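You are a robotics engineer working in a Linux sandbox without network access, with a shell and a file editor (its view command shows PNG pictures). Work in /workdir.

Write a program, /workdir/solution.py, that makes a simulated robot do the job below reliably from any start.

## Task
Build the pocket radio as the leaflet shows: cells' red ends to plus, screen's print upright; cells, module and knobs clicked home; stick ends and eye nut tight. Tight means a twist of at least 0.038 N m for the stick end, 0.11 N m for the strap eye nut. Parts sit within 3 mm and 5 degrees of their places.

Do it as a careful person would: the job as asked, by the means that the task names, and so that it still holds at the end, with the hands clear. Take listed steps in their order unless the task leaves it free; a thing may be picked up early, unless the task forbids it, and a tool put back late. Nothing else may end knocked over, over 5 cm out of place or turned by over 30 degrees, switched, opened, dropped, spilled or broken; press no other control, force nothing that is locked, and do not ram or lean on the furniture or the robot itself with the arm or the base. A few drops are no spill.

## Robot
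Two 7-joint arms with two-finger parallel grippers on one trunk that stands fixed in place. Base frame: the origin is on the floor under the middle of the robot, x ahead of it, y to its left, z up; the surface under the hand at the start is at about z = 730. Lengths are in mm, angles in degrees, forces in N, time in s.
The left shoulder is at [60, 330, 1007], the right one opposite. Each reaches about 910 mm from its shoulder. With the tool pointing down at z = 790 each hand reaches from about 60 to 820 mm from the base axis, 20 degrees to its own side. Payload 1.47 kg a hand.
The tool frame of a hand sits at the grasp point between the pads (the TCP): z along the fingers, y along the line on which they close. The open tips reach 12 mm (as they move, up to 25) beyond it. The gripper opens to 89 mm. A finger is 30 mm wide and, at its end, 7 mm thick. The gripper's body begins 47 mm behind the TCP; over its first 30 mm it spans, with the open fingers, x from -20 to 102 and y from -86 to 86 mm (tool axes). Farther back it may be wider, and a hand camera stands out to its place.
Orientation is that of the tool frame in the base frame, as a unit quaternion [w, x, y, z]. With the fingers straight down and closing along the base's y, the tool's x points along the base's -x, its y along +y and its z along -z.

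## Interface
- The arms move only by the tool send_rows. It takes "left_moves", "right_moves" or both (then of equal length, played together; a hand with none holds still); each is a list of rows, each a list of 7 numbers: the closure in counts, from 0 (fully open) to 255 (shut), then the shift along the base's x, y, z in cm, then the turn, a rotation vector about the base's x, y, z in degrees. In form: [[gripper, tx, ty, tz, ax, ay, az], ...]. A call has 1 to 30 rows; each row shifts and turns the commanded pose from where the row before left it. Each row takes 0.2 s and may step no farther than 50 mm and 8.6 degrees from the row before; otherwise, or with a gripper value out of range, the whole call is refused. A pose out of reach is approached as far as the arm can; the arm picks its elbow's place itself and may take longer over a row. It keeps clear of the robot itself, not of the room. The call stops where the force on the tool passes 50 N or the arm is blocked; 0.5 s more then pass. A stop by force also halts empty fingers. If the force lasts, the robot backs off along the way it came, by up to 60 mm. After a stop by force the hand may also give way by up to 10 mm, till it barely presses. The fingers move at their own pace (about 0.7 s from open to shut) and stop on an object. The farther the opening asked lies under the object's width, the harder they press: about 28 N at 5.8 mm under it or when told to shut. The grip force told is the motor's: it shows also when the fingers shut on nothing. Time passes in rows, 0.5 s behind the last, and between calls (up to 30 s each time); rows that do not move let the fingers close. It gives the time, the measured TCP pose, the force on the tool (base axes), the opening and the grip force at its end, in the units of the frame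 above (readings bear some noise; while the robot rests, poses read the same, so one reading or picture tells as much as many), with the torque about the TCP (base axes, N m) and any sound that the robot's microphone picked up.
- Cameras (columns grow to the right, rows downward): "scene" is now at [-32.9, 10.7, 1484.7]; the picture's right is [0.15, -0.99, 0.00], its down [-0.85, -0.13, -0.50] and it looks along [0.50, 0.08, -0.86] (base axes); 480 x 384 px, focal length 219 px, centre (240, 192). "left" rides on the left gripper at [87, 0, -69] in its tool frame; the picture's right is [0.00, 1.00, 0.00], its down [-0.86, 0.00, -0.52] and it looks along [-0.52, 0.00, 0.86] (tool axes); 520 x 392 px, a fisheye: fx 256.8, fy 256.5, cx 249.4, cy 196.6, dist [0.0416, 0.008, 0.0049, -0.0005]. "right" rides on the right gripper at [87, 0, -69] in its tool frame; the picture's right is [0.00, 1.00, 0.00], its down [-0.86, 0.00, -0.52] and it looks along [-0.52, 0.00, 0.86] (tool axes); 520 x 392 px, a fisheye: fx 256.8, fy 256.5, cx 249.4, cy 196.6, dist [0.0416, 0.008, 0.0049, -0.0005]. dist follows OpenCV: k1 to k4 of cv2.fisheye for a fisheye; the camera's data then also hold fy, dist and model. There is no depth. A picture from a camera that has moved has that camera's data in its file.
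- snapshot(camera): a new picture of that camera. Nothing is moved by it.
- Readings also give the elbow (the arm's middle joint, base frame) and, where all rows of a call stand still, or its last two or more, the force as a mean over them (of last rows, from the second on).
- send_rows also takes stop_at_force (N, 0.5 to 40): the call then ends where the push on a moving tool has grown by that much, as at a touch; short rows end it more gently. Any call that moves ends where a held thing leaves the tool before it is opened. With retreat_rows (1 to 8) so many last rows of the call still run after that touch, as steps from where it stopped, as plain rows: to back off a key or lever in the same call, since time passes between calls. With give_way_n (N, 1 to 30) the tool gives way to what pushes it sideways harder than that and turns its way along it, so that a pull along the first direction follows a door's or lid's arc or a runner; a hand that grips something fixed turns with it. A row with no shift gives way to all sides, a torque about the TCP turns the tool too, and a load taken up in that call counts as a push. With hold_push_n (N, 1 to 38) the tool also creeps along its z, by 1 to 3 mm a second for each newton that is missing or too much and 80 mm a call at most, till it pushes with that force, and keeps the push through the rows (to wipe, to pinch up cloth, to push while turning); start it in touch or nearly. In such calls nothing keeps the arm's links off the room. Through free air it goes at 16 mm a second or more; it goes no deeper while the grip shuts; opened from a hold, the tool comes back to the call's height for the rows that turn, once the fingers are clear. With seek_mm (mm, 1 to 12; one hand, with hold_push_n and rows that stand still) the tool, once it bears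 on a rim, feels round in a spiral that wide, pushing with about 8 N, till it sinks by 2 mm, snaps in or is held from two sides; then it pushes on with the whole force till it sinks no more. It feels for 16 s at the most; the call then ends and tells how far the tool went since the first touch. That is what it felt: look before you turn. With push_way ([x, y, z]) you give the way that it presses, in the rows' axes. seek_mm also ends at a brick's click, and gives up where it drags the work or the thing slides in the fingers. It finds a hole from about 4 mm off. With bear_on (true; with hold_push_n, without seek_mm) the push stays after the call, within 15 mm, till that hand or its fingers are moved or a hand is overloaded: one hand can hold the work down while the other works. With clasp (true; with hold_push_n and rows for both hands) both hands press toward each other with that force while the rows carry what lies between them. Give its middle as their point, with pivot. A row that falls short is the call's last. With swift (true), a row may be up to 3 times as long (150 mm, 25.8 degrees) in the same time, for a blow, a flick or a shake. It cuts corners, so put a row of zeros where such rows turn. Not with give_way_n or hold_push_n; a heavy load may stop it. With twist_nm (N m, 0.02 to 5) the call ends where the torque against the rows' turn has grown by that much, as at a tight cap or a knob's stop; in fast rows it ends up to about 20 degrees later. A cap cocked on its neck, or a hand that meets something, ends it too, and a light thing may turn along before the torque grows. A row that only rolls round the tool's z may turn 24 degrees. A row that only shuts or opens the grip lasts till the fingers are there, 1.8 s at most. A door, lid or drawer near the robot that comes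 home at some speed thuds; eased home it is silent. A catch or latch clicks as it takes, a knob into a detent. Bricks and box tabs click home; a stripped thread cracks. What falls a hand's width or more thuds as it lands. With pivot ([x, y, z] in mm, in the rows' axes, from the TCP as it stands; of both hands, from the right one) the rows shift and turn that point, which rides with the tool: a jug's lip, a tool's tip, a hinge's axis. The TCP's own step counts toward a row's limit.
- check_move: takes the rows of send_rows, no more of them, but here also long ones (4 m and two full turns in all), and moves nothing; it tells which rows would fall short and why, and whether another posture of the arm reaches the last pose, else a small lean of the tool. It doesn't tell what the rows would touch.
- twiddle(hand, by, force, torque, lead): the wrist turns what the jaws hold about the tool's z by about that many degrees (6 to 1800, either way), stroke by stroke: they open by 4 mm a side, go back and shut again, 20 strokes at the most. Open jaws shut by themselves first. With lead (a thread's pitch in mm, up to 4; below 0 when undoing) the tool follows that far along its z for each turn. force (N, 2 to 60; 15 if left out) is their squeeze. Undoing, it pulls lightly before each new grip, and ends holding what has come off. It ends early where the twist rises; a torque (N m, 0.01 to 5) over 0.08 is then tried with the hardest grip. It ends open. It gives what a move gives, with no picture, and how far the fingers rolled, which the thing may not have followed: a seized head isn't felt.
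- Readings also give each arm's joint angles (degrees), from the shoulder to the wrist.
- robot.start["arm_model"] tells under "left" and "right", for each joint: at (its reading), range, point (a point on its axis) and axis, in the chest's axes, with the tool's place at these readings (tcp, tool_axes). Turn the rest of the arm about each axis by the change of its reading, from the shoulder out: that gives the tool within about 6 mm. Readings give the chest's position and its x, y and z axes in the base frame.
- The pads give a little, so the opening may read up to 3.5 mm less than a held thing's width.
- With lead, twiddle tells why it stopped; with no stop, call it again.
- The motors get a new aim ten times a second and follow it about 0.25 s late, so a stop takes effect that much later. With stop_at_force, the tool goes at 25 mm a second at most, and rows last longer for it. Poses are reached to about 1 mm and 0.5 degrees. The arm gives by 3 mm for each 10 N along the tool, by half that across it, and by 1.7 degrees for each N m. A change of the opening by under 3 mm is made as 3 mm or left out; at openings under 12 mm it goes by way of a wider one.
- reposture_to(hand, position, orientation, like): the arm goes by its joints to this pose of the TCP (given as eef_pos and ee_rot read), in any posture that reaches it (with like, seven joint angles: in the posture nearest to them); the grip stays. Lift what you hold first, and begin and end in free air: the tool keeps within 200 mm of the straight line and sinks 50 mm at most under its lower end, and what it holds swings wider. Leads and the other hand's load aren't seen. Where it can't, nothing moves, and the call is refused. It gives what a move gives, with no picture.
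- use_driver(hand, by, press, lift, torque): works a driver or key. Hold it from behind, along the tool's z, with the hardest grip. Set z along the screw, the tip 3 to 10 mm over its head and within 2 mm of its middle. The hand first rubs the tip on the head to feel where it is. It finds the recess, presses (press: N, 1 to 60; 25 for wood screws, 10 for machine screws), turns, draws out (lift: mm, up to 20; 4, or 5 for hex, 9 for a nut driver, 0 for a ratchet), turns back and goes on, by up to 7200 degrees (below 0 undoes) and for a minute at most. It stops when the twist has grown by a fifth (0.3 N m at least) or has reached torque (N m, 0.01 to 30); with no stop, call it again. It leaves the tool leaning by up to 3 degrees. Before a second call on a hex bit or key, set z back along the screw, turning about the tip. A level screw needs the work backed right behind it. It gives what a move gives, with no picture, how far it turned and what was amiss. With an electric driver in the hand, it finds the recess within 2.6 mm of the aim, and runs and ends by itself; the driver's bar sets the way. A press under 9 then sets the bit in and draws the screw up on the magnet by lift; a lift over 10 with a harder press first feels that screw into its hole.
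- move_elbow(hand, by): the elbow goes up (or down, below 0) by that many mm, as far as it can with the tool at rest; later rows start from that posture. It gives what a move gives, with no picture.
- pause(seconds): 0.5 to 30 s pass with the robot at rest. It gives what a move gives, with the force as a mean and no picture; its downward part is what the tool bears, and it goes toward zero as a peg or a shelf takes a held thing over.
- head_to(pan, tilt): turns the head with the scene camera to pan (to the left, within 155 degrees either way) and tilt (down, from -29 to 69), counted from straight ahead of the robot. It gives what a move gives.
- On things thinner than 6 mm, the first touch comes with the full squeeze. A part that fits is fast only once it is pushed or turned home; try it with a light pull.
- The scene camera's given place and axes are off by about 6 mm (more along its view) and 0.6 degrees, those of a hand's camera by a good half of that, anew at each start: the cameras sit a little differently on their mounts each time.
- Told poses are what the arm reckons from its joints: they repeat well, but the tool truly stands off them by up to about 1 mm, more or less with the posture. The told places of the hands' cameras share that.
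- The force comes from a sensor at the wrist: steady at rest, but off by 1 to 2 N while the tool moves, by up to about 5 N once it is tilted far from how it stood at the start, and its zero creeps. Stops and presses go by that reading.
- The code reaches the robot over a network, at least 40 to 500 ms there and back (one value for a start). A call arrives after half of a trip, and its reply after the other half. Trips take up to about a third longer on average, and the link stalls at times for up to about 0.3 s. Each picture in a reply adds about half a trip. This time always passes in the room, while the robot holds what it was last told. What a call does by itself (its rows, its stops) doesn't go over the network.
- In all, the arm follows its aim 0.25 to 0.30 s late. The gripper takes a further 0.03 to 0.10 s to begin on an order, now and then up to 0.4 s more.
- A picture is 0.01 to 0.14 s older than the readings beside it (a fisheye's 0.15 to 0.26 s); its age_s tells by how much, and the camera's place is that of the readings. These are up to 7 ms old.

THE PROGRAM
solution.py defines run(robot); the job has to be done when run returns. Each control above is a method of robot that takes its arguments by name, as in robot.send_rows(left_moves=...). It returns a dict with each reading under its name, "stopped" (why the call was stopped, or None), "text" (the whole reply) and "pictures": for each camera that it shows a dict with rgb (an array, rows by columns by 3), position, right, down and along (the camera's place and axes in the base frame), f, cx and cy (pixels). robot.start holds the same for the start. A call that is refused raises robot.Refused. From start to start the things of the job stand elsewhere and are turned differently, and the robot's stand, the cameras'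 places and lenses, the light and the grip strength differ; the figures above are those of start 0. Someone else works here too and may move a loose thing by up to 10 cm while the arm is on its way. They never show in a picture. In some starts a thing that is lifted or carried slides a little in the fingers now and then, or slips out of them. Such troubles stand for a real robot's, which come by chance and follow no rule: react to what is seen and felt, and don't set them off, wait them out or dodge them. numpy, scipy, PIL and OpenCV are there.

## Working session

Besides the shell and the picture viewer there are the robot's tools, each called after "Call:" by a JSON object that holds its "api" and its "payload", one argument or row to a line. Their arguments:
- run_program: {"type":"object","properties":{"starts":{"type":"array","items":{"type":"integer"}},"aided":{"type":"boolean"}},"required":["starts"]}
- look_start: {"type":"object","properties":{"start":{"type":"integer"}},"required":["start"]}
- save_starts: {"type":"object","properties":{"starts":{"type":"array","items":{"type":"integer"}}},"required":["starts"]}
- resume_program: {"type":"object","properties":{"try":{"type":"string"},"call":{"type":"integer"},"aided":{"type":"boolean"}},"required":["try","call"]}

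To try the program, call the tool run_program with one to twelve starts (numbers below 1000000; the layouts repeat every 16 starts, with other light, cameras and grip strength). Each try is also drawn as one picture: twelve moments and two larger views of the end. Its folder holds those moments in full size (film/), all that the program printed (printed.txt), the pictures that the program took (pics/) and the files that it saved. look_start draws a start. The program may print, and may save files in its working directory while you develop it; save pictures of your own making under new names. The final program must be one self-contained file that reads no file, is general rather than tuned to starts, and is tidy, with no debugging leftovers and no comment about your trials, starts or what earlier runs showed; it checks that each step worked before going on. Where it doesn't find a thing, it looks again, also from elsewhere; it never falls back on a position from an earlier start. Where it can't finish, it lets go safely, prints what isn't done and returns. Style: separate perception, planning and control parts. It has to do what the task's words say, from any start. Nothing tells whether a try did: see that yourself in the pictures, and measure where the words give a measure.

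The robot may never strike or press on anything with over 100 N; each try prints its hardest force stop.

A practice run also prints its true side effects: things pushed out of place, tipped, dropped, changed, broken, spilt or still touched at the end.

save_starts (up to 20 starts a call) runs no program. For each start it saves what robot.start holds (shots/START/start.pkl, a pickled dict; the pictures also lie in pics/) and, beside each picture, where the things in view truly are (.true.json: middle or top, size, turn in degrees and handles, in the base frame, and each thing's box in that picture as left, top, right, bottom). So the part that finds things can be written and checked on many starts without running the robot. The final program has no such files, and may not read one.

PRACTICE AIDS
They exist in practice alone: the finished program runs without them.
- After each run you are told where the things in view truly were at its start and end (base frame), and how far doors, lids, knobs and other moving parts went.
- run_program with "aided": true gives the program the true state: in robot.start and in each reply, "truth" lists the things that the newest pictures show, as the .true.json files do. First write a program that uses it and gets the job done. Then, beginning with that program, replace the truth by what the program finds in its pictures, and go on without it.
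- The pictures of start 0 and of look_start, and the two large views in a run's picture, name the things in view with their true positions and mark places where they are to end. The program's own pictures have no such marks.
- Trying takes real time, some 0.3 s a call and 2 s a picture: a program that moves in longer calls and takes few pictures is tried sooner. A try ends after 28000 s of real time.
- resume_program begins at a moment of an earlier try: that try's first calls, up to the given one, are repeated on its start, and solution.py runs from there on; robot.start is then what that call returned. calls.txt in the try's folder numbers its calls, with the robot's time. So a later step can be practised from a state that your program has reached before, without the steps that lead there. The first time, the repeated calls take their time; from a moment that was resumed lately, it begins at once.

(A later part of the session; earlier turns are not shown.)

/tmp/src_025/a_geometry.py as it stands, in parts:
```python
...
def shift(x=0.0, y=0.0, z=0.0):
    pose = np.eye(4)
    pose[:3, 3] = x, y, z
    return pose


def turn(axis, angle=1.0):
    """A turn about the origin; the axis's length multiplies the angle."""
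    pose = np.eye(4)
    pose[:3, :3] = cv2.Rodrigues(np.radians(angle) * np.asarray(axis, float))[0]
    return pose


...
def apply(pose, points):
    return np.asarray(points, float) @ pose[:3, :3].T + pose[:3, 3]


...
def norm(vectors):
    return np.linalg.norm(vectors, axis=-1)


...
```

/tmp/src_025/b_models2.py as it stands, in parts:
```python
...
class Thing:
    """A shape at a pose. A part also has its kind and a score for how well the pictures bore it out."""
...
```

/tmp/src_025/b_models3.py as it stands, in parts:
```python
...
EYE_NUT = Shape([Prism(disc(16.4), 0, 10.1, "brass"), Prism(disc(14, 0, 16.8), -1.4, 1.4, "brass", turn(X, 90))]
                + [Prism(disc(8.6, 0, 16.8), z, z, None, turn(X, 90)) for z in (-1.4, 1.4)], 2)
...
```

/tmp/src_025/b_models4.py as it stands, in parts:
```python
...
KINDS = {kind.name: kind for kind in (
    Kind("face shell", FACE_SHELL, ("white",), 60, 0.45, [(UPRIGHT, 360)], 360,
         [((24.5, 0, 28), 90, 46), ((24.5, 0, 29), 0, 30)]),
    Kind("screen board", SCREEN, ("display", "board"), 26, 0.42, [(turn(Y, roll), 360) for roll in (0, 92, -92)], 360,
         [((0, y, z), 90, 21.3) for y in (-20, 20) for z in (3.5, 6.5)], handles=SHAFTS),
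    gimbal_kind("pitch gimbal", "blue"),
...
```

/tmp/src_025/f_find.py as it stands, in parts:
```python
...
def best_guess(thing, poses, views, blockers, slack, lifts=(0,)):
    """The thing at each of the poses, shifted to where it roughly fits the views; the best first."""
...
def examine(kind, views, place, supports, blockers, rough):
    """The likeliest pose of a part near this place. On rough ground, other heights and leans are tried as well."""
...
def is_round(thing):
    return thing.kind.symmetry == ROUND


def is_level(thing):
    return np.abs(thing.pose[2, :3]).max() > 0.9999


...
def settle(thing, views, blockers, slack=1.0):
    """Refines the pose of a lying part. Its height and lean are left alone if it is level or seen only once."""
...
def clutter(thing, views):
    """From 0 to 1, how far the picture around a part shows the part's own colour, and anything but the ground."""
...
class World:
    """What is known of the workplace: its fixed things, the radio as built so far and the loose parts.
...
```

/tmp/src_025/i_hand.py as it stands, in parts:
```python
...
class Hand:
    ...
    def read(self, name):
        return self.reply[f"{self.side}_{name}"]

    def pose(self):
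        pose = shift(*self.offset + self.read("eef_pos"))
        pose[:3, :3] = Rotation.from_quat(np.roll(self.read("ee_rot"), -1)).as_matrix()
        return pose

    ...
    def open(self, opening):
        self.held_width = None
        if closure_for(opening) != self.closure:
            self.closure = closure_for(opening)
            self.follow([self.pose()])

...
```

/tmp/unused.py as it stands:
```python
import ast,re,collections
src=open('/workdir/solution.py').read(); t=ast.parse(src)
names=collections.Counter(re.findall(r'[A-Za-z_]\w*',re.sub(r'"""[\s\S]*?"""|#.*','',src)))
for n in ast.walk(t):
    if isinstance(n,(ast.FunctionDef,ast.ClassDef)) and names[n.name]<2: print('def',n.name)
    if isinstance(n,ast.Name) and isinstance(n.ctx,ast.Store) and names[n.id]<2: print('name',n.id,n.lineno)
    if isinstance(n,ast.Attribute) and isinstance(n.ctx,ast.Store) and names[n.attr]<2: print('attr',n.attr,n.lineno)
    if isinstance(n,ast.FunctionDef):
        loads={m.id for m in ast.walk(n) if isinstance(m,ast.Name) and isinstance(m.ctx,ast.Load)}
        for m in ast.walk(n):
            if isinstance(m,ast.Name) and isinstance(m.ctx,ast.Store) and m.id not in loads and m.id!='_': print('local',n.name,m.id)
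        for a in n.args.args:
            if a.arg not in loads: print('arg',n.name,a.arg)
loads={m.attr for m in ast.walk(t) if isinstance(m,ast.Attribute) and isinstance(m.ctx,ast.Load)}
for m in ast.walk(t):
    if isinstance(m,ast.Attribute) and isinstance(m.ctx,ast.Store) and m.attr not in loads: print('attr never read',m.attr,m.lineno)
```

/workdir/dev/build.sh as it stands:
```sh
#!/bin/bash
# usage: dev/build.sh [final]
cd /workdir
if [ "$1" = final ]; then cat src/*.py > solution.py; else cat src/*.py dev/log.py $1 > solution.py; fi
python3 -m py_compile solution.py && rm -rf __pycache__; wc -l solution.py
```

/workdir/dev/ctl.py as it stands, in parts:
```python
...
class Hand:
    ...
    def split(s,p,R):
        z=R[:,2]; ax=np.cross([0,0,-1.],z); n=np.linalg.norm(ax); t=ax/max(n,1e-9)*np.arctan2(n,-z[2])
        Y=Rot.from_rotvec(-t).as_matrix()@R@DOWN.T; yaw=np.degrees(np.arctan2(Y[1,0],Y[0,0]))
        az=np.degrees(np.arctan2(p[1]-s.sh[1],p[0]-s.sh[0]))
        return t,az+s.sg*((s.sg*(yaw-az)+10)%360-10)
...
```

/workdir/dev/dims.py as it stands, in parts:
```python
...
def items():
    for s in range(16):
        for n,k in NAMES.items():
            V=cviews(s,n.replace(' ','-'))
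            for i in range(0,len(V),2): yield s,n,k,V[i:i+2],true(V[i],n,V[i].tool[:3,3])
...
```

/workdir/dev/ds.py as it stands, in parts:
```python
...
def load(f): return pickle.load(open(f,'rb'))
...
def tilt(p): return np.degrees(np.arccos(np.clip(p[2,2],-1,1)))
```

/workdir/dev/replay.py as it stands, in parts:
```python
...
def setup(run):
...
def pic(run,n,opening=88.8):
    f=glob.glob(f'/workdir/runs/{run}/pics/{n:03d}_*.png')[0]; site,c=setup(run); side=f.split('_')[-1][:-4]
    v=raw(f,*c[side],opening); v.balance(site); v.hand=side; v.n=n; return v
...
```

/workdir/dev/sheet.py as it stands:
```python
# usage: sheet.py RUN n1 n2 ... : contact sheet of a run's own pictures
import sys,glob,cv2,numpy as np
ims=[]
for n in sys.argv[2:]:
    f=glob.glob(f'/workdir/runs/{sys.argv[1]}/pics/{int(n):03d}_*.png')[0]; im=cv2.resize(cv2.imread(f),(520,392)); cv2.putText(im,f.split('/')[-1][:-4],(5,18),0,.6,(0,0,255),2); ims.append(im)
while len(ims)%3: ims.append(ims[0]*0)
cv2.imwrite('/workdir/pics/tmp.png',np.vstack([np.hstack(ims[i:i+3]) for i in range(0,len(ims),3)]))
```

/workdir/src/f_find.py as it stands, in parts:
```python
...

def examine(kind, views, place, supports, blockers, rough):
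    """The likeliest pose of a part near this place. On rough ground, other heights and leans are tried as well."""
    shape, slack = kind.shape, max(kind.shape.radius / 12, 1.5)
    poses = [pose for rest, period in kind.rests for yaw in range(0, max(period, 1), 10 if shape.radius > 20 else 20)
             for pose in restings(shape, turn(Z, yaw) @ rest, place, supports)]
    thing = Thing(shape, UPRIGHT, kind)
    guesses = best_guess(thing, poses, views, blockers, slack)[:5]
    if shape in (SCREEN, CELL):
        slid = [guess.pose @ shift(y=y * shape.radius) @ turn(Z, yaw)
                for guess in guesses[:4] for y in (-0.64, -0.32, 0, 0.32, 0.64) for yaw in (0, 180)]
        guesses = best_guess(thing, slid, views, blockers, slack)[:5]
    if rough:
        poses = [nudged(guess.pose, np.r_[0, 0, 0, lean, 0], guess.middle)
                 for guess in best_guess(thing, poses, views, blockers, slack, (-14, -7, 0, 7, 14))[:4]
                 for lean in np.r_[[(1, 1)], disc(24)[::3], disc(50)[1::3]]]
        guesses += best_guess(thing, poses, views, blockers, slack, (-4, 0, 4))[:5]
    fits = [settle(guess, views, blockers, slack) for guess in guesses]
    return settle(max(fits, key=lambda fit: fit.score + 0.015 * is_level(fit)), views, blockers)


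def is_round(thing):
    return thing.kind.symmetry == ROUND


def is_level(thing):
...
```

View /workdir/pics/tmp.png

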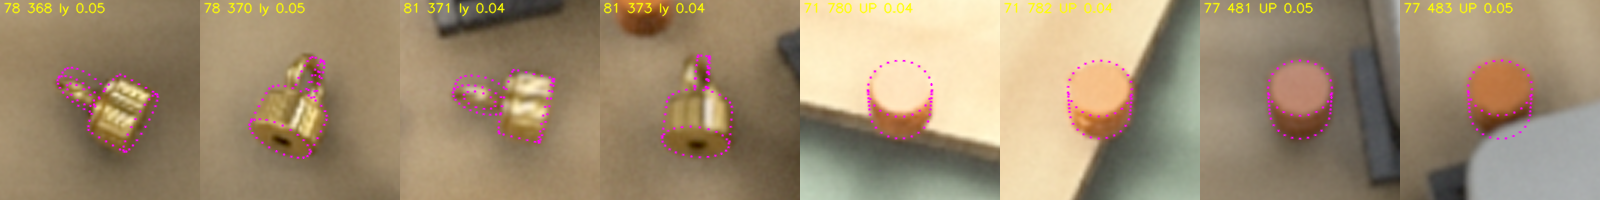

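```bash
cd /workdir && cat dev/ed.py; grep -n "def examine" src/*.py; diff -r src /tmp/src_025 && echo same; python3 - <<'EOF'
import glob
f=[f for f in glob.glob('/workdir/src/*.py') if 'def examine' in open(f).read()][0]
s=open(f).read()
old='''        guesses = best_guess(thing, slid, views, blockers, slack)[:5]
    if rough:
'''
new='''        guesses = best_guess(thing, slid, views, blockers, slack)[:5]
    if shape is EYE_NUT:
        body = apply(guesses[0].pose, 5 * Z)
        lying = [shift(*(body - apply(pose, 5 * Z))[:2]) @ pose for pose in poses if pose[2, 2] < 0.5]
        guesses += best_guess(thing, lying, views, blockers, slack)[:3]
    if rough:
'''
assert s.count(old)==1; s=s.replace(old,new)
old='''    fits = [settle(guess, views, blockers, slack) for guess in guesses]
    return settle(max(fits, key=lambda fit: fit.score + 0.015 * is_level(fit)), views, blockers)
'''
new='''    fits = [settle(guess, views, blockers, slack) for guess in guesses]
    return settle(max(fits, key=lambda fit: likelihood(fit, views)), views, blockers)


def likelihood(fit, views):
    """Ranks the poses of one part; a small part's outline must also leave none of it uncovered."""
    return fit.score + 0.015 * is_level(fit) - (0.3 * clutter(fit, views).sum() if is_round(fit) else 0)
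'''
assert s.count(old)==1; s=s.replace(old,new)
open(f,'w').write(s)
EOF
cat > dev/nut4.py <<'EOF'
# examine from displaced places: how often the rest (standing / lying) differs from the reference
from replay import *
import time
R=load('nut2_0.pkl')+load('nut2_1.pkl'); rng=np.random.default_rng(0); stat={}
for run,a,b,k,F in R:
    kind=KINDS[k]; ref=max(F,key=lambda f:f[2]-0.3*f[3].sum())
    if ref[2]-0.3*ref[3].sum()<0.5: continue
    t=Thing(kind.shape,ref[1],kind); V=[pic(run,a),pic(run,b)]; w=World(setup(run)[0])
    for i in range(5 if k=='eye nut' else 1):
        ang=rng.uniform(0,360); place=(apply(t.pose,5*Z) if i%2 else t.middle)+rng.uniform(2,8)*turn(Z,ang)[:3,0]
        t0=time.process_time(); f=examine(kind,V,place,w.floor,[],False); dt=time.process_time()-t0
        bad=(tilt(f.pose)<20)!=(tilt(t.pose)<20); off=norm(f.middle-t.middle)>2.5
        stat.setdefault(k,[]).append((bad,off,dt))
        if bad or off: print(run,a,k,'tilt %.0f ref %.0f off %.1f'%(tilt(f.pose),tilt(t.pose),norm(f.middle-t.middle)),'%.2f %.2f'%(f.score,ref[2]))
for k,v in stat.items(): print(k,len(v),np.sum(v,0)[:2],np.mean(v,0)[2])
EOF
cd dev && (SRC=/tmp/src_025 OMP_NUM_THREADS=1 timeout 560 python3 nut4.py > /tmp/n4_old.txt 2>&1 & OMP_NUM_THREADS=1 timeout 560 python3 nut4.py > /tmp/n4_new.txt 2>&1; wait); echo OLD; cat /tmp/n4_old.txt; echo NEW; cat /tmp/n4_new.txt
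```

```text
def ed(p,*pairs):
    p='/workdir/'+p; s=open(p).read()
    for a,b in zip(pairs[::2],pairs[1::2]):
        assert s.count(a)>=1,('missing',p,a)
        s=s.replace(a,b)
    open(p,'w').write(s)
def between(p,a,b,new):
    p='/workdir/'+p; s=open(p).read(); i=s.index(a); j=s.index(b,i) if b else len(s)
    open(p,'w').write(s[:i]+new+s[j:])
src/f_find.py:67:def examine(kind, views, place, supports, blockers, rough):
same
OLD
020_start62 440 eye nut tilt 0 ref 90 off 6.3 0.71 0.73
020_start64 341 eye nut tilt 0 ref 90 off 6.9 0.61 0.71
020_start66 363 eye nut tilt 0 ref 94 off 7.8 0.58 0.70
020_start66 384 eye nut tilt 0 ref 92 off 8.3 0.56 0.64
020_start66 384 eye nut tilt 0 ref 92 off 7.6 0.56 0.64
020_start68 349 eye nut tilt 0 ref 90 off 6.7 0.62 0.75
025_start72 367 eye nut tilt 90 ref 99 off 2.8 0.65 0.66
025_start72 367 eye nut tilt 0 ref 99 off 8.9 0.57 0.66
025_start72 367 eye nut tilt 90 ref 99 off 2.8 0.65 0.66
025_start72 367 eye nut tilt 90 ref 99 off 2.5 0.65 0.66
025_start72 367 eye nut tilt 90 ref 99 off 2.6 0.65 0.66
025_start74 357 eye nut tilt 0 ref 91 off 9.2 0.51 0.67
025_start78 368 eye nut tilt 0 ref 90 off 6.3 0.71 0.71
025_start78 368 eye nut tilt 0 ref 90 off 6.3 0.71 0.71
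025_start78 368 eye nut tilt 0 ref 90 off 6.2 0.71 0.71
025_start84 371 eye nut tilt 0 ref 91 off 6.1 0.63 0.74
025_start84 588 stick end tilt 72 ref 90 off 4.0 0.73 0.74
020_start63 377 eye nut tilt 0 ref 93 off 9.3 0.56 0.71
020_start65 369 eye nut tilt 0 ref 90 off 5.8 0.63 0.74
020_start69 377 eye nut tilt 118 ref 97 off 2.6 0.64 0.74
020_start77 375 eye nut tilt 121 ref 94 off 12.0 0.58 0.73
025_start75 375 eye nut tilt 104 ref 100 off 3.0 0.63 0.76
025_start81 371 eye nut tilt 0 ref 90 off 5.9 0.62 0.65
025_start81 371 eye nut tilt 0 ref 90 off 5.9 0.62 0.65
025_start81 453 eye nut tilt 117 ref 85 off 10.5 0.67 0.71
025_start87 353 eye nut tilt 0 ref 92 off 9.0 0.59 0.64
025_start87 353 eye nut tilt 104 ref 92 off 2.8 0.61 0.64
eye nut 290 [17. 26.] 0.37414661674482724
knob 55 [0. 0.] 0.09400461850909111
stick end 112 [0. 1.] 0.09469781675892817
NEW
025_start72 367 eye nut tilt 90 ref 99 off 2.8 0.65 0.66
025_start72 367 eye nut tilt 90 ref 99 off 2.8 0.65 0.66
025_start72 367 eye nut tilt 90 ref 99 off 2.8 0.65 0.66
025_start72 367 eye nut tilt 90 ref 99 off 2.6 0.65 0.66
025_start72 367 eye nut tilt 90 ref 99 off 2.6 0.65 0.66
025_start84 588 stick end tilt 72 ref 90 off 4.0 0.73 0.74
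eye nut 290 [0. 5.] 0.6144985045965519
knob 55 [0. 0.] 0.10878840890909117
stick end 112 [0. 1.] 0.10992736655357113
```

```bash
cd /workdir && cat runs/025_start81/printed.txt runs/025_start84/printed.txt; cat dev/survey3.py; python3 - <<'EOF'
import re,glob,json
for run in ('025_start81','025_start84'):
    c=[l.split() for l in open(f'/workdir/runs/{run}/calls.txt')]
    c=[x for x in c if x[0].isdigit()]
    print(run,[int(f.split('/')[-1].split('_')[0]) for f in sorted(glob.glob(f'/workdir/runs/{run}/pics/*t.png'))])
EOF
```

```text
left cell: the part is no longer in its place.
eye nut: the part couldn't be turned (the grip shut on nothing).
The radio is built.
throttle gimbal: the part is no longer in its place.
The radio is built.
# the first search of final runs, replayed: lowest margins and anything lacking
import sys; sys.path.insert(0,'/workdir/dev')
from replay import *
for r in sorted(glob.glob(f'/workdir/runs/{sys.argv[1]}_*'))[int(sys.argv[2])::2]:
    run=r.split('/')[-1]; site,c=setup(run); W=World(site); N=numbers(run)
    W.search([pic(run,n) for n in N[5:9]+N[14:18]],apply(site,WORK_AREA[0]),WORK_AREA[1])
    print(run[-2:],[k for k,K in KINDS.items() if W.lacking(K)],' '.join('%s(%d,%d)%.2f'%(t.kind.name[:2],*t.middle[:2],t.score) for t in W.loose if t.shape.radius<25))
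025_start81 [0, 0, 11, 14, 16, 19, 21, 25, 28, 33, 37, 45, 47, 49, 52, 54, 58, 61, 65, 68, 73, 76, 80, 87, 89, 94, 96, 102, 110, 127, 129, 134, 136, 142, 153, 170, 172, 177, 179, 183, 193, 208, 210, 217, 219, 224, 234, 250, 252, 256, 258, 264, 274, 285, 288, 292, 294, 299, 306, 321, 323, 329, 331, 337, 346, 364, 366, 371, 373, 378, 396, 398, 403, 414, 429, 431, 436, 453, 455, 460, 478, 480, 486, 495, 521, 523, 527, 529, 534, 544, 559, 561, 567, 569, 574, 584, 597, 599, 603, 605, 609, 614, 619, 636, 638, 644, 649, 671, 673, 677, 680, 684, 688, 695, 709, 711, 715, 719, 725, 741, 743, 748, 758, 778, 780]
025_start84 [0, 0, 11, 14, 16, 18, 21, 25, 28, 33, 36, 43, 45, 47, 50, 52, 56, 59, 64, 67, 72, 75, 81, 93, 111, 113, 118, 120, 124, 135, 150, 152, 157, 159, 165, 176, 185, 195, 198, 205, 207, 211, 217, 232, 234, 238, 240, 246, 252, 254, 260, 271, 284, 286, 291, 293, 298, 308, 323, 325, 331, 333, 339, 348, 365, 367, 371, 373, 379, 394, 396, 401, 408, 436, 438, 444, 446, 451, 459, 474, 476, 480, 482, 487, 497, 512, 514, 521, 523, 525, 529, 534, 547, 549, 555, 561, 582, 584, 588, 590, 594, 598, 603, 620, 622, 626, 630, 635, 650, 652, 657, 667, 685, 687]
```

```bash
cd /workdir && python3 dev/sheet.py 025_start81 73 76 80 87 89 94; cp pics/tmp.png pics/n81.png; python3 dev/sheet.py 025_start84 238 240 246 252 254 260; cp pics/tmp.png pics/n84.png; cd dev; (OMP_NUM_THREADS=1 timeout 560 python3 survey3.py 025 0 & OMP_NUM_THREADS=1 timeout 560 python3 survey3.py 025 1; wait)
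```

```text
73 [] kn(512,-214)0.94 kn(479,139)0.93 li(467,-211)0.81 st(478,70)0.83 ey(543,-155)0.68 st(654,-138)0.68
75 [] kn(515,142)0.89 li(435,-146)0.70 kn(580,-333)0.69 st(404,141)0.72 ey(284,273)0.72 st(462,100)0.71
79 [] kn(475,-332)0.92 kn(447,136)0.87 st(544,25)0.78 li(613,-356)0.73 st(488,103)0.73 ey(430,-79)0.56
81 [] kn(322,-64)0.86 kn(392,135)0.86 li(449,184)0.74 st(328,-154)0.67 ey(394,99)0.64 st(282,182)0.58
83 [] kn(402,-110)0.92 kn(315,123)0.78 st(325,-212)0.80 ey(484,321)0.78 st(404,215)0.75 li(558,-312)0.68
87 [] kn(361,-136)0.90 kn(364,-11)0.87 li(357,116)0.82 st(474,130)0.71 ey(359,-195)0.66 st(499,125)0.61
72 [] kn(465,59)0.93 kn(500,-75)0.93 li(576,-261)0.76 st(415,86)0.78 ey(547,-174)0.70 st(451,142)0.70
74 [] kn(385,236)0.89 kn(476,-162)0.85 st(393,369)0.76 st(381,204)0.73 li(502,-230)0.61 ey(403,-82)0.62
78 [] kn(467,-140)0.91 kn(501,14)0.91 li(549,-236)0.80 st(546,112)0.85 ey(667,110)0.75 st(418,206)0.67
80 [] kn(276,-167)0.93 kn(272,117)0.91 li(438,-136)0.81 ey(327,114)0.76 st(274,16)0.69 st(320,387)0.53
82 [] kn(328,57)0.92 kn(366,110)0.90 li(287,-181)0.81 st(407,-133)0.74 st(397,86)0.62 ey(440,-263)0.62
84 [] kn(451,-186)0.94 kn(525,-82)0.93 li(433,-21)0.84 st(350,345)0.75 st(369,87)0.70 ey(374,139)0.70
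```

View /workdir/pics/n81.png

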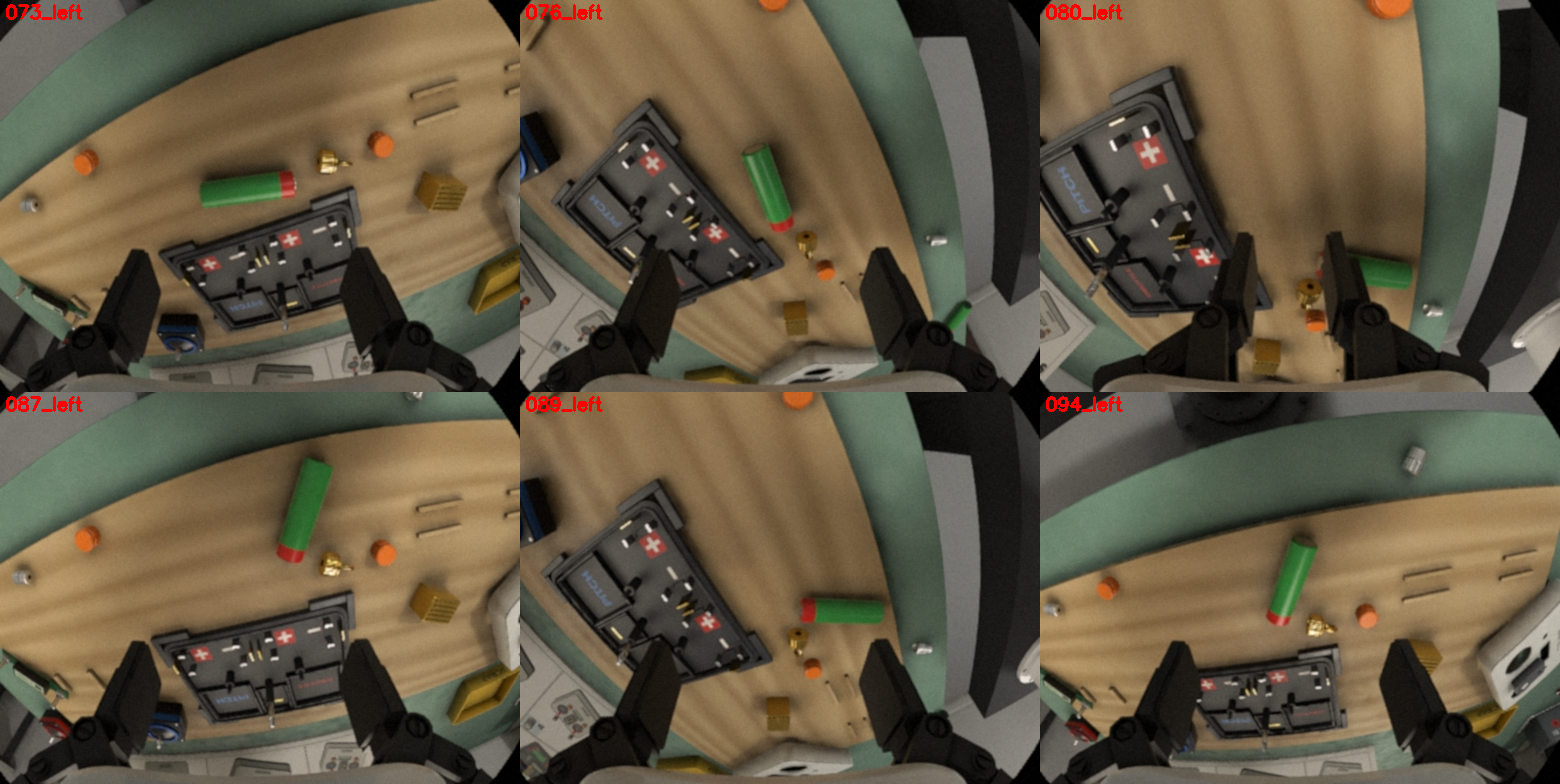

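View /workdir/pics/n84.png

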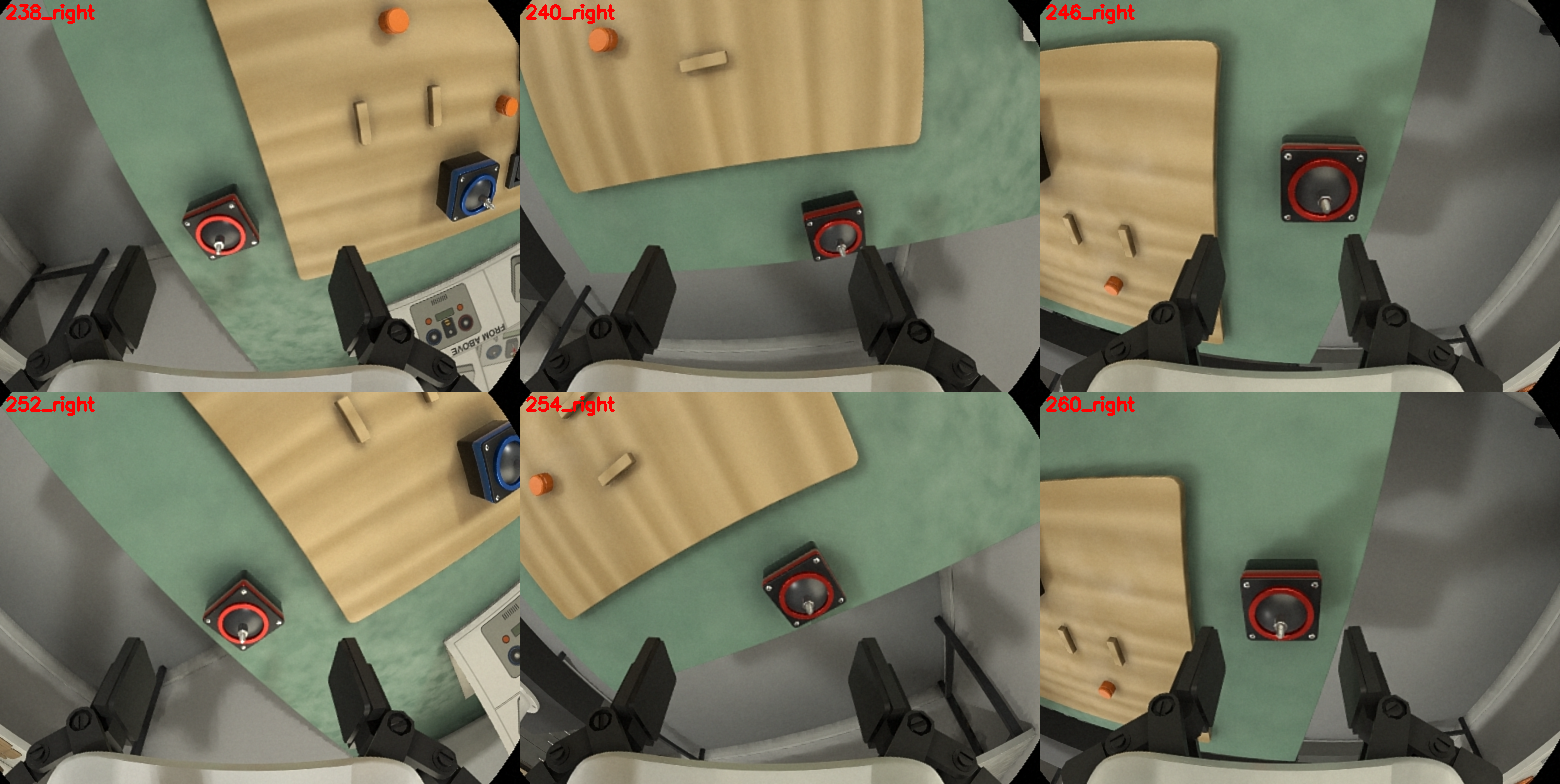

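```bash
cd /workdir && dev/build.sh final && diff /tmp/solution_025.py solution.py; python3 -m py_compile solution.py && awk 'length>120' solution.py | wc -l; python3 /tmp/unused.py; cp solution.py /tmp/solution_027.py; rm -rf /tmp/src_027; cp -r src /tmp/src_027
```

```text
2050 solution.py
794a795,798
>     if shape is EYE_NUT:
>         body = apply(guesses[0].pose, 5 * Z)
>         lying = [shift(*(body - apply(pose, 5 * Z))[:2]) @ pose for pose in poses if pose[2, 2] < 0.5]
>         guesses += best_guess(thing, lying, views, blockers, slack)[:3]
801c805,810
<     return settle(max(fits, key=lambda fit: fit.score + 0.015 * is_level(fit)), views, blockers)
---
>     return settle(max(fits, key=lambda fit: likelihood(fit, views)), views, blockers)
> 
> 
> def likelihood(fit, views):
>     """Ranks the poses of one part; a small part's outline must also leave none of it uncovered."""
>     return fit.score + 0.015 * is_level(fit) - (0.3 * clutter(fit, views).sum() if is_round(fit) else 0)
0
def run
```

Call:
{"api": "run_program", "payload": {
  "starts": [85,86,88,89,90,91,92,93,94,95,96,97]
}}

```text
start 85: the program ran to its end; ended at 1424 s after 672 calls; force stops 0; side effects: none; picture: runs/027_start85/film.png
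truly, at the start (base frame, mm): screen board middle [398.0, -258.0, 754.0], turned 159.0 degrees; throttle gimbal middle [551.0, -293.0, 765.0], turned 104.0 degrees; pitch gimbal middle [579.0, 145.0, 765.0], turned 17.0 degrees; radio face shell middle [527.0, 305.0, 760.0], turned 72.0 degrees; lithium cell middle [321.0, 217.0, 750.0], turned 32.0 degrees; lithium cell middle [321.0, 151.0, 750.0], turned 16.0 degrees; link module middle [442.0, 161.0, 754.0], turned 161.0 degrees; stick end middle [400.0, 232.0, 747.0], turned 43.0 degrees; trim knob middle [477.0, -289.0, 747.0], turned 139.0 degrees; stick end middle [332.0, 0.0, 747.0], turned -58.0 degrees; trim knob middle [332.0, -187.0, 747.0], turned -6.0 degrees; strap eye nut middle [299.0, 302.0, 737.0], turned -167.0 degrees; radio back shell middle [493.0, 25.0, 768.0], turned -90.0 degrees; radio building board middle [458.0, 25.0, 739.0], turned -90.0 degrees; radio leaflet middle [765.0, -20.0, 863.0], turned -92.0 degrees
truly, at the end (base frame, mm): screen board middle [482.0, 25.0, 772.0], turned -90.0 degrees; throttle gimbal middle [522.0, 69.0, 768.0], turned 91.0 degrees; pitch gimbal middle [523.0, -19.0, 768.0], turned 1.0 degrees; radio face shell middle [494.0, 26.0, 768.0], turned -90.0 degrees; stick end middle [523.0, -19.0, 794.0], turned 23.0 degrees; trim knob middle [481.0, 69.0, 783.0], turned 168.0 degrees; stick end middle [522.0, 69.0, 794.0], turned 38.0 degrees; trim knob middle [482.0, -19.0, 783.0], turned -8.0 degrees; strap eye nut middle [503.0, 25.0, 799.0], turned 109.0 degrees
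screen board: the part is no longer in its place.
eye nut: the part slipped out of the fingers.
The radio is built.

start 86: the program ran to its end; ended at 1316 s after 632 calls; force stops 0; side effects: none; picture: runs/027_start86/film.png
truly, at the start (base frame, mm): screen board middle [360.0, -271.0, 754.0], turned -87.0 degrees; throttle gimbal middle [581.0, -318.0, 765.0], turned 38.0 degrees; pitch gimbal middle [597.0, -112.0, 765.0], turned -81.0 degrees; radio face shell middle [534.0, 241.0, 760.0], turned 69.0 degrees; lithium cell middle [351.0, 322.0, 739.0], turned -28.0 degrees; lithium cell middle [354.0, 57.0, 750.0], turned -77.0 degrees; link module middle [279.0, -122.0, 747.0], turned 103.0 degrees; stick end middle [448.0, -155.0, 747.0], turned -103.0 degrees; trim knob middle [335.0, 122.0, 747.0], turned 33.0 degrees; stick end middle [466.0, 81.0, 747.0], turned -69.0 degrees; trim knob middle [458.0, -188.0, 747.0], turned 169.0 degrees; strap eye nut middle [443.0, 112.0, 749.0], turned -118.0 degrees; radio back shell middle [493.0, -25.0, 768.0], turned -90.0 degrees; radio building board middle [458.0, -25.0, 739.0], turned -90.0 degrees; scrap tray middle [688.0, 290.0, 742.0], turned -90.0 degrees; radio leaflet middle [770.0, -56.0, 863.0], turned -87.0 degrees
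truly, at the end (base frame, mm): screen board middle [480.0, -26.0, 772.0], turned -90.0 degrees; throttle gimbal middle [522.0, 18.0, 768.0], turned 0.0 degrees; pitch gimbal middle [522.0, -69.0, 768.0], turned -179.0 degrees; radio face shell middle [492.0, -25.0, 768.0], turned -90.0 degrees; stick end middle [522.0, -69.0, 794.0], turned 80.0 degrees; trim knob middle [480.0, 18.0, 783.0], turned 33.0 degrees; stick end middle [522.0, 18.0, 794.0], turned -13.0 degrees; trim knob middle [480.0, -70.0, 783.0], turned 168.0 degrees; strap eye nut middle [502.0, -25.0, 799.0], turned -173.0 degrees
right cell: the part is no longer in its place.
The radio is built.

start 88: the program ran to its end; ended at 1440 s after 610 calls; force stops 0; side effects: none; picture: runs/027_start88/film.png
truly, at the start (base frame, mm): screen board middle [482.0, -230.0, 754.0], turned -70.0 degrees; throttle gimbal middle [679.0, -311.0, 761.0], turned 89.0 degrees; pitch gimbal middle [673.0, -163.0, 765.0], turned -19.0 degrees; radio face shell middle [613.0, 265.0, 760.0], turned 31.0 degrees; lithium cell middle [428.0, 259.0, 750.0], turned -106.0 degrees; lithium cell middle [474.0, 4.0, 750.0], turned -137.0 degrees; link module middle [576.0, -263.0, 754.0], turned 58.0 degrees; stick end middle [414.0, 86.0, 747.0], turned -58.0 degrees; trim knob middle [499.0, -76.0, 747.0], turned -117.0 degrees; stick end middle [451.0, 142.0, 747.0], turned -78.0 degrees; trim knob middle [464.0, 59.0, 747.0], turned -145.0 degrees; strap eye nut middle [545.0, -174.0, 749.0], turned -135.0 degrees; radio building board middle [558.0, 25.0, 739.0], turned -90.0 degrees; radio back shell middle [593.0, 25.0, 768.0], turned -90.0 degrees
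truly, at the end (base frame, mm): screen board middle [581.0, 26.0, 772.0], turned -90.0 degrees; throttle gimbal middle [622.0, 70.0, 768.0], turned 91.0 degrees; pitch gimbal middle [623.0, -19.0, 768.0], turned 0.0 degrees; radio face shell middle [593.0, 26.0, 768.0], turned -90.0 degrees; stick end middle [622.0, 70.0, 794.0], turned -4.0 degrees; trim knob middle [581.0, 70.0, 783.0], turned -114.0 degrees; stick end middle [623.0, -19.0, 794.0], turned -40.0 degrees; trim knob middle [581.0, -18.0, 783.0], turned -176.0 degrees; strap eye nut middle [602.0, 26.0, 799.0], turned 128.0 degrees
throttle gimbal: the part is no longer in its place.
The radio is built.

start 89: the program ran to its end; ended at 1526 s after 586 calls; force stops 0; side effects: none; picture: runs/027_start89/film.png
truly, at the start (base frame, mm): screen board middle [563.0, -309.0, 758.0], turned 51.0 degrees; throttle gimbal middle [707.0, -317.0, 765.0], turned 81.0 degrees; pitch gimbal middle [706.0, -247.0, 765.0], turned 26.0 degrees; radio face shell middle [646.0, 299.0, 760.0], turned 110.0 degrees; lithium cell middle [645.0, 77.0, 750.0], turned -179.0 degrees; lithium cell middle [485.0, 288.0, 750.0], turned 46.0 degrees; link module middle [468.0, -211.0, 754.0], turned 116.0 degrees; stick end middle [655.0, -139.0, 747.0], turned 87.0 degrees; trim knob middle [479.0, 140.0, 747.0], turned 65.0 degrees; stick end middle [477.0, 72.0, 747.0], turned -4.0 degrees; trim knob middle [512.0, -215.0, 747.0], turned -23.0 degrees; strap eye nut middle [544.0, -155.0, 749.0], turned -164.0 degrees; radio building board middle [608.0, -25.0, 739.0], turned -90.0 degrees; radio back shell middle [643.0, -25.0, 768.0], turned -90.0 degrees; power plug middle [690.0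, 516.0, 736.0], turned -90.0 degrees; scrap tray middle [838.0, 290.0, 742.0], turned -90.0 degrees
truly, at the end (base frame, mm): screen board middle [631.0, -25.0, 772.0], turned -91.0 degrees; throttle gimbal middle [672.0, 19.0, 768.0], turned 90.0 degrees; pitch gimbal middle [672.0, -69.0, 768.0], turned 1.0 degrees; radio face shell middle [643.0, -25.0, 768.0], turned -90.0 degrees; stick end middle [672.0, -69.0, 794.0], turned 64.0 degrees; trim knob middle [630.0, -69.0, 783.0], turned 63.0 degrees; stick end middle [672.0, 19.0, 794.0], turned -74.0 degrees; trim knob middle [632.0, 19.0, 783.0], turned 6.0 degrees; strap eye nut middle [652.0, -25.0, 799.0], turned 4.0 degrees
The radio is built.

start 90: the program ran to its end; ended at 1336 s after 596 calls; force stops 0; side effects: none; picture: runs/027_start90/film.png
truly, at the start (base frame, mm): screen board middle [481.0, -39.0, 754.0], turned 3.0 degrees; throttle gimbal middle [599.0, -266.0, 760.0], turned 89.0 degrees; pitch gimbal middle [586.0, -123.0, 765.0], turned -105.0 degrees; radio face shell middle [539.0, 261.0, 760.0], turned -80.0 degrees; lithium cell middle [359.0, 144.0, 750.0], turned -20.0 degrees; lithium cell middle [367.0, 309.0, 750.0], turned -4.0 degrees; link module middle [503.0, -231.0, 754.0], turned 3.0 degrees; stick end middle [393.0, 370.0, 747.0], turned 1.0 degrees; trim knob middle [385.0, 236.0, 747.0], turned -28.0 degrees; stick end middle [381.0, 204.0, 747.0], turned -13.0 degrees; trim knob middle [477.0, -163.0, 747.0], turned -110.0 degrees; strap eye nut middle [403.0, -82.0, 749.0], turned -176.0 degrees; radio building board middle [508.0, 75.0, 739.0], turned -90.0 degrees; radio back shell middle [543.0, 75.0, 768.0], turned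 -90.0 degrees
truly, at the end (base frame, mm): screen board middle [531.0, 76.0, 772.0], turned -90.0 degrees; throttle gimbal middle [572.0, 119.0, 768.0], turned 91.0 degrees; pitch gimbal middle [572.0, 31.0, 768.0], turned -179.0 degrees; radio face shell middle [543.0, 76.0, 768.0], turned -90.0 degrees; stick end middle [572.0, 119.0, 794.0], turned 50.0 degrees; trim knob middle [531.0, 32.0, 783.0], turned -55.0 degrees; stick end middle [572.0, 31.0, 794.0], turned -46.0 degrees; trim knob middle [531.0, 120.0, 783.0], turned -73.0 degrees; strap eye nut middle [552.0, 75.0, 799.0], turned 43.0 degrees
screen board: the part is no longer in its place.
The radio is built.

start 91: the program ran to its end; ended at 1427 s after 657 calls; force stops 0; side effects: none; picture: runs/027_start91/film.png
truly, at the start (base frame, mm): screen board middle [329.0, -252.0, 754.0], turned -104.0 degrees; throttle gimbal middle [399.0, -295.0, 765.0], turned 56.0 degrees; pitch gimbal middle [580.0, 105.0, 765.0], turned -104.0 degrees; radio face shell middle [514.0, 296.0, 760.0], turned -164.0 degrees; lithium cell middle [380.0, 283.0, 750.0], turned -94.0 degrees; lithium cell middle [299.0, 161.0, 748.0], turned -5.0 degrees; link module middle [435.0, -145.0, 754.0], turned -173.0 degrees; stick end middle [461.0, 102.0, 747.0], turned 175.0 degrees; trim knob middle [514.0, 143.0, 747.0], turned -118.0 degrees; stick end middle [404.0, 142.0, 747.0], turned 167.0 degrees; trim knob middle [578.0, -333.0, 747.0], turned -108.0 degrees; strap eye nut middle [283.0, 274.0, 737.0], turned -163.0 degrees; radio back shell middle [493.0, -25.0, 768.0], turned -90.0 degrees; radio building board middle [458.0, -25.0, 739.0], turned -90.0 degrees; radio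 leaflet middle [757.0, -67.0, 863.0], turned -96.0 degrees; scrap tray middle [688.0, 290.0, 742.0], turned -90.0 degrees
truly, at the end (base frame, mm): screen board middle [481.0, -25.0, 772.0], turned -90.0 degrees; throttle gimbal middle [522.0, 19.0, 768.0], turned 1.0 degrees; pitch gimbal middle [522.0, -69.0, 768.0], turned -90.0 degrees; radio face shell middle [493.0, -24.0, 768.0], turned -90.0 degrees; stick end middle [522.0, 19.0, 794.0], turned -104.0 degrees; trim knob middle [481.0, 19.0, 783.0], turned -123.0 degrees; stick end middle [522.0, -69.0, 794.0], turned -38.0 degrees; trim knob middle [481.0, -69.0, 783.0], turned -84.0 degrees; strap eye nut middle [502.0, -25.0, 799.0], turned -153.0 degrees
eye nut: the part slipped out of the fingers.
The radio is built.

start 92: the program ran to its end; ended at 1640 s after 649 calls; force stops 0; side effects: none; picture: runs/027_start92/film.png
truly, at the start (base frame, mm): screen board middle [374.0, -15.0, 754.0], turned -89.0 degrees; throttle gimbal middle [534.0, -290.0, 765.0], turned 120.0 degrees; pitch gimbal middle [613.0, -103.0, 765.0], turned -75.0 degrees; radio face shell middle [530.0, 258.0, 760.0], turned -32.0 degrees; lithium cell middle [343.0, 285.0, 739.0], turned -90.0 degrees; lithium cell middle [502.0, 137.0, 750.0], turned 0.0 degrees; link module middle [417.0, -66.0, 754.0], turned 98.0 degrees; stick end middle [392.0, -134.0, 747.0], turned 65.0 degrees; trim knob middle [371.0, 154.0, 747.0], turned -65.0 degrees; stick end middle [413.0, -218.0, 747.0], turned -146.0 degrees; trim knob middle [648.0, -277.0, 747.0], turned 25.0 degrees; strap eye nut middle [471.0, -77.0, 749.0], turned 128.0 degrees; radio building board middle [508.0, 25.0,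 739.0], turned -90.0 degrees; radio back shell middle [543.0, 25.0, 768.0], turned -90.0 degrees
truly, at the end (base frame, mm): screen board middle [531.0, 24.0, 772.0], turned -89.0 degrees; throttle gimbal middle [572.0, 69.0, 768.0], turned 91.0 degrees; pitch gimbal middle [572.0, -19.0, 768.0], turned -89.0 degrees; radio face shell middle [543.0, 25.0, 768.0], turned -90.0 degrees; stick end middle [572.0, -19.0, 794.0], turned 48.0 degrees; trim knob middle [532.0, -20.0, 783.0], turned -64.0 degrees; trim knob middle [531.0, 68.0, 783.0], turned 55.0 degrees; strap eye nut middle [552.0, 25.0, 799.0], turned -28.0 degrees
eye nut: the fingers closed to 0.0 mm instead of 16.
The radio is built.

start 93: the program ran to its end; ended at 1423 s after 578 calls; force stops 0; side effects: none; picture: runs/027_start93/film.png
truly, at the start (base frame, mm): screen board middle [435.0, -222.0, 743.0], turned -89.0 degrees; throttle gimbal middle [540.0, -196.0, 765.0], turned 74.0 degrees; pitch gimbal middle [690.0, -221.0, 765.0], turned 85.0 degrees; radio face shell middle [691.0, 235.0, 760.0], turned 93.0 degrees; lithium cell middle [552.0, -27.0, 750.0], turned -85.0 degrees; lithium cell middle [479.0, 126.0, 750.0], turned -18.0 degrees; link module middle [488.0, -85.0, 754.0], turned -4.0 degrees; stick end middle [596.0, 217.0, 747.0], turned 19.0 degrees; trim knob middle [594.0, 75.0, 747.0], turned -82.0 degrees; stick end middle [469.0, 213.0, 747.0], turned 27.0 degrees; trim knob middle [562.0, -126.0, 747.0], turned -81.0 degrees; strap eye nut middle [542.0, -277.0, 749.0], turned -174.0 degrees; radio building board middle [608.0, -25.0, 739.0], turned -90.0 degrees; radio back shell middle [643.0, -25.0, 768.0], turned -90.0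 degrees
truly, at the end (base frame, mm): screen board middle [631.0, -24.0, 772.0], turned -90.0 degrees; throttle gimbal middle [673.0, 19.0, 768.0], turned 90.0 degrees; radio face shell middle [643.0, -25.0, 768.0], turned -91.0 degrees; stick end middle [672.0, -69.0, 794.0], turned -156.0 degrees; trim knob middle [631.0, -68.0, 783.0], turned -84.0 degrees; stick end middle [673.0, 19.0, 794.0], turned 13.0 degrees; trim knob middle [631.0, 20.0, 783.0], turned -79.0 degrees; strap eye nut middle [652.0, -25.0, 799.0], turned -18.0 degrees
The radio is built.

start 94: the program ran to its end; ended at 1442 s after 663 calls; force stops 0; side effects: none; picture: runs/027_start94/film.png
truly, at the start (base frame, mm): screen board middle [627.0, -325.0, 754.0], turned 151.0 degrees; throttle gimbal middle [758.0, -370.0, 760.0], turned -160.0 degrees; pitch gimbal middle [686.0, -219.0, 765.0], turned -24.0 degrees; radio face shell middle [680.0, 283.0, 760.0], turned -78.0 degrees; lithium cell middle [491.0, 321.0, 739.0], turned 163.0 degrees; lithium cell middle [549.0, 271.0, 750.0], turned 171.0 degrees; link module middle [550.0, -237.0, 754.0], turned 80.0 degrees; stick end middle [548.0, 112.0, 747.0], turned 107.0 degrees; trim knob middle [468.0, -141.0, 747.0], turned -96.0 degrees; stick end middle [420.0, 207.0, 736.0], turned 42.0 degrees; trim knob middle [502.0, 14.0, 747.0], turned 141.0 degrees; strap eye nut middle [668.0, 111.0, 749.0], turned 77.0 degrees; radio building board middle [608.0, -25.0, 739.0], turned -90.0 degrees; radio back shell middle [643.0, -25.0, 768.0], turned -90.0 degrees
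truly, at the end (base frame, mm): screen board middle [631.0, -25.0, 772.0], turned -90.0 degrees; throttle gimbal middle [672.0, 19.0, 768.0], turned -179.0 degrees; pitch gimbal middle [672.0, -69.0, 768.0], turned -89.0 degrees; radio face shell middle [643.0, -25.0, 768.0], turned -90.0 degrees; stick end middle [672.0, -69.0, 794.0], turned 11.0 degrees
left knob: the part is no longer in its place.
The radio is built.

start 95: the program ran to its end; ended at 1458 s after 643 calls; force stops 0; side effects: none; picture: runs/027_start95/film.png
truly, at the start (base frame, mm): screen board middle [657.0, -462.0, 751.0], turned 96.0 degrees; throttle gimbal middle [422.0, -379.0, 765.0], turned -169.0 degrees; pitch gimbal middle [648.0, -160.0, 765.0], turned 83.0 degrees; radio face shell middle [592.0, 153.0, 760.0], turned 97.0 degrees; lithium cell middle [386.0, 101.0, 750.0], turned -109.0 degrees; lithium cell middle [367.0, -96.0, 750.0], turned -154.0 degrees; link module middle [615.0, -356.0, 754.0], turned -149.0 degrees; stick end middle [489.0, 102.0, 747.0], turned 103.0 degrees; trim knob middle [448.0, 135.0, 747.0], turned 97.0 degrees; stick end middle [546.0, 24.0, 747.0], turned -158.0 degrees; trim knob middle [476.0, -334.0, 747.0], turned -127.0 degrees; strap eye nut middle [432.0, -81.0, 749.0], turned -165.0 degrees; radio building board middle [508.0, -125.0, 739.0], turned -90.0 degrees; radio back shell middle [543.0, -125.0, 768.0], turned -90.0 degrees
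truly, at the end (base frame, mm): screen board middle [531.0, -125.0, 772.0], turned -91.0 degrees; throttle gimbal middle [572.0, -81.0, 768.0], turned -180.0 degrees; pitch gimbal middle [572.0, -169.0, 768.0], turned 1.0 degrees; radio face shell middle [544.0, -125.0, 768.0], turned -90.0 degrees; stick end middle [572.0, -81.0, 794.0], turned -41.0 degrees; stick end middle [572.0, -169.0, 794.0], turned -15.0 degrees; trim knob middle [532.0, -81.0, 783.0], turned -99.0 degrees; strap eye nut middle [552.0, -125.0, 799.0], turned 11.0 degrees; power plug middle [590.0, 416.0, 736.0], turned -90.0 degrees
The radio is built.

start 96: the program ran to its end; ended at 1294 s after 576 calls; force stops 0; side effects: none; picture: runs/027_start96/film.png
truly, at the start (base frame, mm): screen board middle [458.0, -280.0, 754.0], turned 98.0 degrees; throttle gimbal middle [339.0, -176.0, 765.0], turned 37.0 degrees; pitch gimbal middle [514.0, -119.0, 765.0], turned -16.0 degrees; radio face shell middle [438.0, 327.0, 760.0], turned 75.0 degrees; lithium cell middle [285.0, 190.0, 750.0], turned -115.0 degrees; lithium cell middle [270.0, 264.0, 750.0], turned 158.0 degrees; link module middle [437.0, -137.0, 754.0], turned -14.0 degrees; stick end middle [319.0, 385.0, 736.0], turned -107.0 degrees; trim knob middle [271.0, 117.0, 747.0], turned 38.0 degrees; stick end middle [273.0, 16.0, 747.0], turned 111.0 degrees; trim knob middle [275.0, -168.0, 747.0], turned 173.0 degrees; strap eye nut middle [327.0, 114.0, 749.0], turned -104.0 degrees; radio back shell middle [443.0, 25.0, 768.0], turned -90.0 degrees; radio building board middle [408.0, 25.0, 739.0], turned -90.0 degrees; scrap tray middle [638.0, 340.0, 742.0], turned -90.0 degrees;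 radio leaflet middle [730.0, -17.0, 863.0], turned -96.0 degrees
truly, at the end (base frame, mm): screen board middle [431.0, 25.0, 772.0], turned -90.0 degrees; throttle gimbal middle [472.0, 69.0, 768.0], turned 1.0 degrees; pitch gimbal middle [472.0, -19.0, 768.0], turned 0.0 degrees; radio face shell middle [443.0, 25.0, 768.0], turned -90.0 degrees; stick end middle [472.0, -19.0, 794.0], turned 10.0 degrees; trim knob middle [431.0, 69.0, 783.0], turned 70.0 degrees; stick end middle [472.0, 69.0, 794.0], turned 30.0 degrees; trim knob middle [431.0, -19.0, 783.0], turned 175.0 degrees; strap eye nut middle [452.0, 25.0, 799.0], turned 130.0 degrees
The radio is built.

start 97: the program ran to its end; ended at 1498 s after 674 calls; force stops 0; side effects: none; picture: runs/027_start97/film.png
truly, at the start (base frame, mm): screen board middle [443.0, -262.0, 757.0], turned 42.0 degrees; throttle gimbal middle [556.0, -327.0, 754.0], turned 87.0 degrees; pitch gimbal middle [536.0, -106.0, 765.0], turned -17.0 degrees; radio face shell middle [504.0, 352.0, 759.0], turned -149.0 degrees; lithium cell middle [270.0, 387.0, 739.0], turned 56.0 degrees; lithium cell middle [390.0, 38.0, 750.0], turned 76.0 degrees; link module middle [450.0, 184.0, 754.0], turned 155.0 degrees; stick end middle [283.0, 183.0, 736.0], turned 57.0 degrees; trim knob middle [323.0, -65.0, 747.0], turned -51.0 degrees; stick end middle [329.0, -155.0, 747.0], turned -18.0 degrees; trim knob middle [393.0, 136.0, 747.0], turned -95.0 degrees; strap eye nut middle [394.0, 101.0, 749.0], turned 157.0 degrees; radio back shell middle [493.0, 25.0, 768.0], turned -90.0 degrees; radio building board middle [458.0, 25.0, 739.0], turned -90.0 degrees; scrap tray middle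 [688.0, 340.0, 742.0], turned -90.0 degrees; radio leaflet middle [764.0, -59.0, 863.0], turned -89.0 degrees
truly, at the end (base frame, mm): screen board middle [480.0, 26.0, 772.0], turned -90.0 degrees; throttle gimbal middle [522.0, 70.0, 768.0], turned 91.0 degrees; pitch gimbal middle [522.0, -18.0, 768.0], turned 1.0 degrees; radio face shell middle [492.0, 26.0, 768.0], turned -90.0 degrees; stick end middle [522.0, -18.0, 794.0], turned 170.0 degrees; trim knob middle [480.0, -18.0, 783.0], turned -81.0 degrees; stick end middle [522.0, 70.0, 794.0], turned 148.0 degrees; trim knob middle [481.0, 70.0, 783.0], turned -91.0 degrees; strap eye nut middle [502.0, 26.0, 799.0], turned 130.0 degrees; power plug middle [540.0, 566.0, 736.0], turned -90.0 degrees; video plug middle [582.0, 600.0, 736.0], turned -90.0 degrees; power plug middle [624.0, 566.0, 736.0], turned -90.0 degrees; video plug middle [666.0, 600.0, 736.0], turned -90.0 degrees
right cell: the part is no longer in its place.
left stick end: the part slipped out of the fingers.
The radio is built.
```

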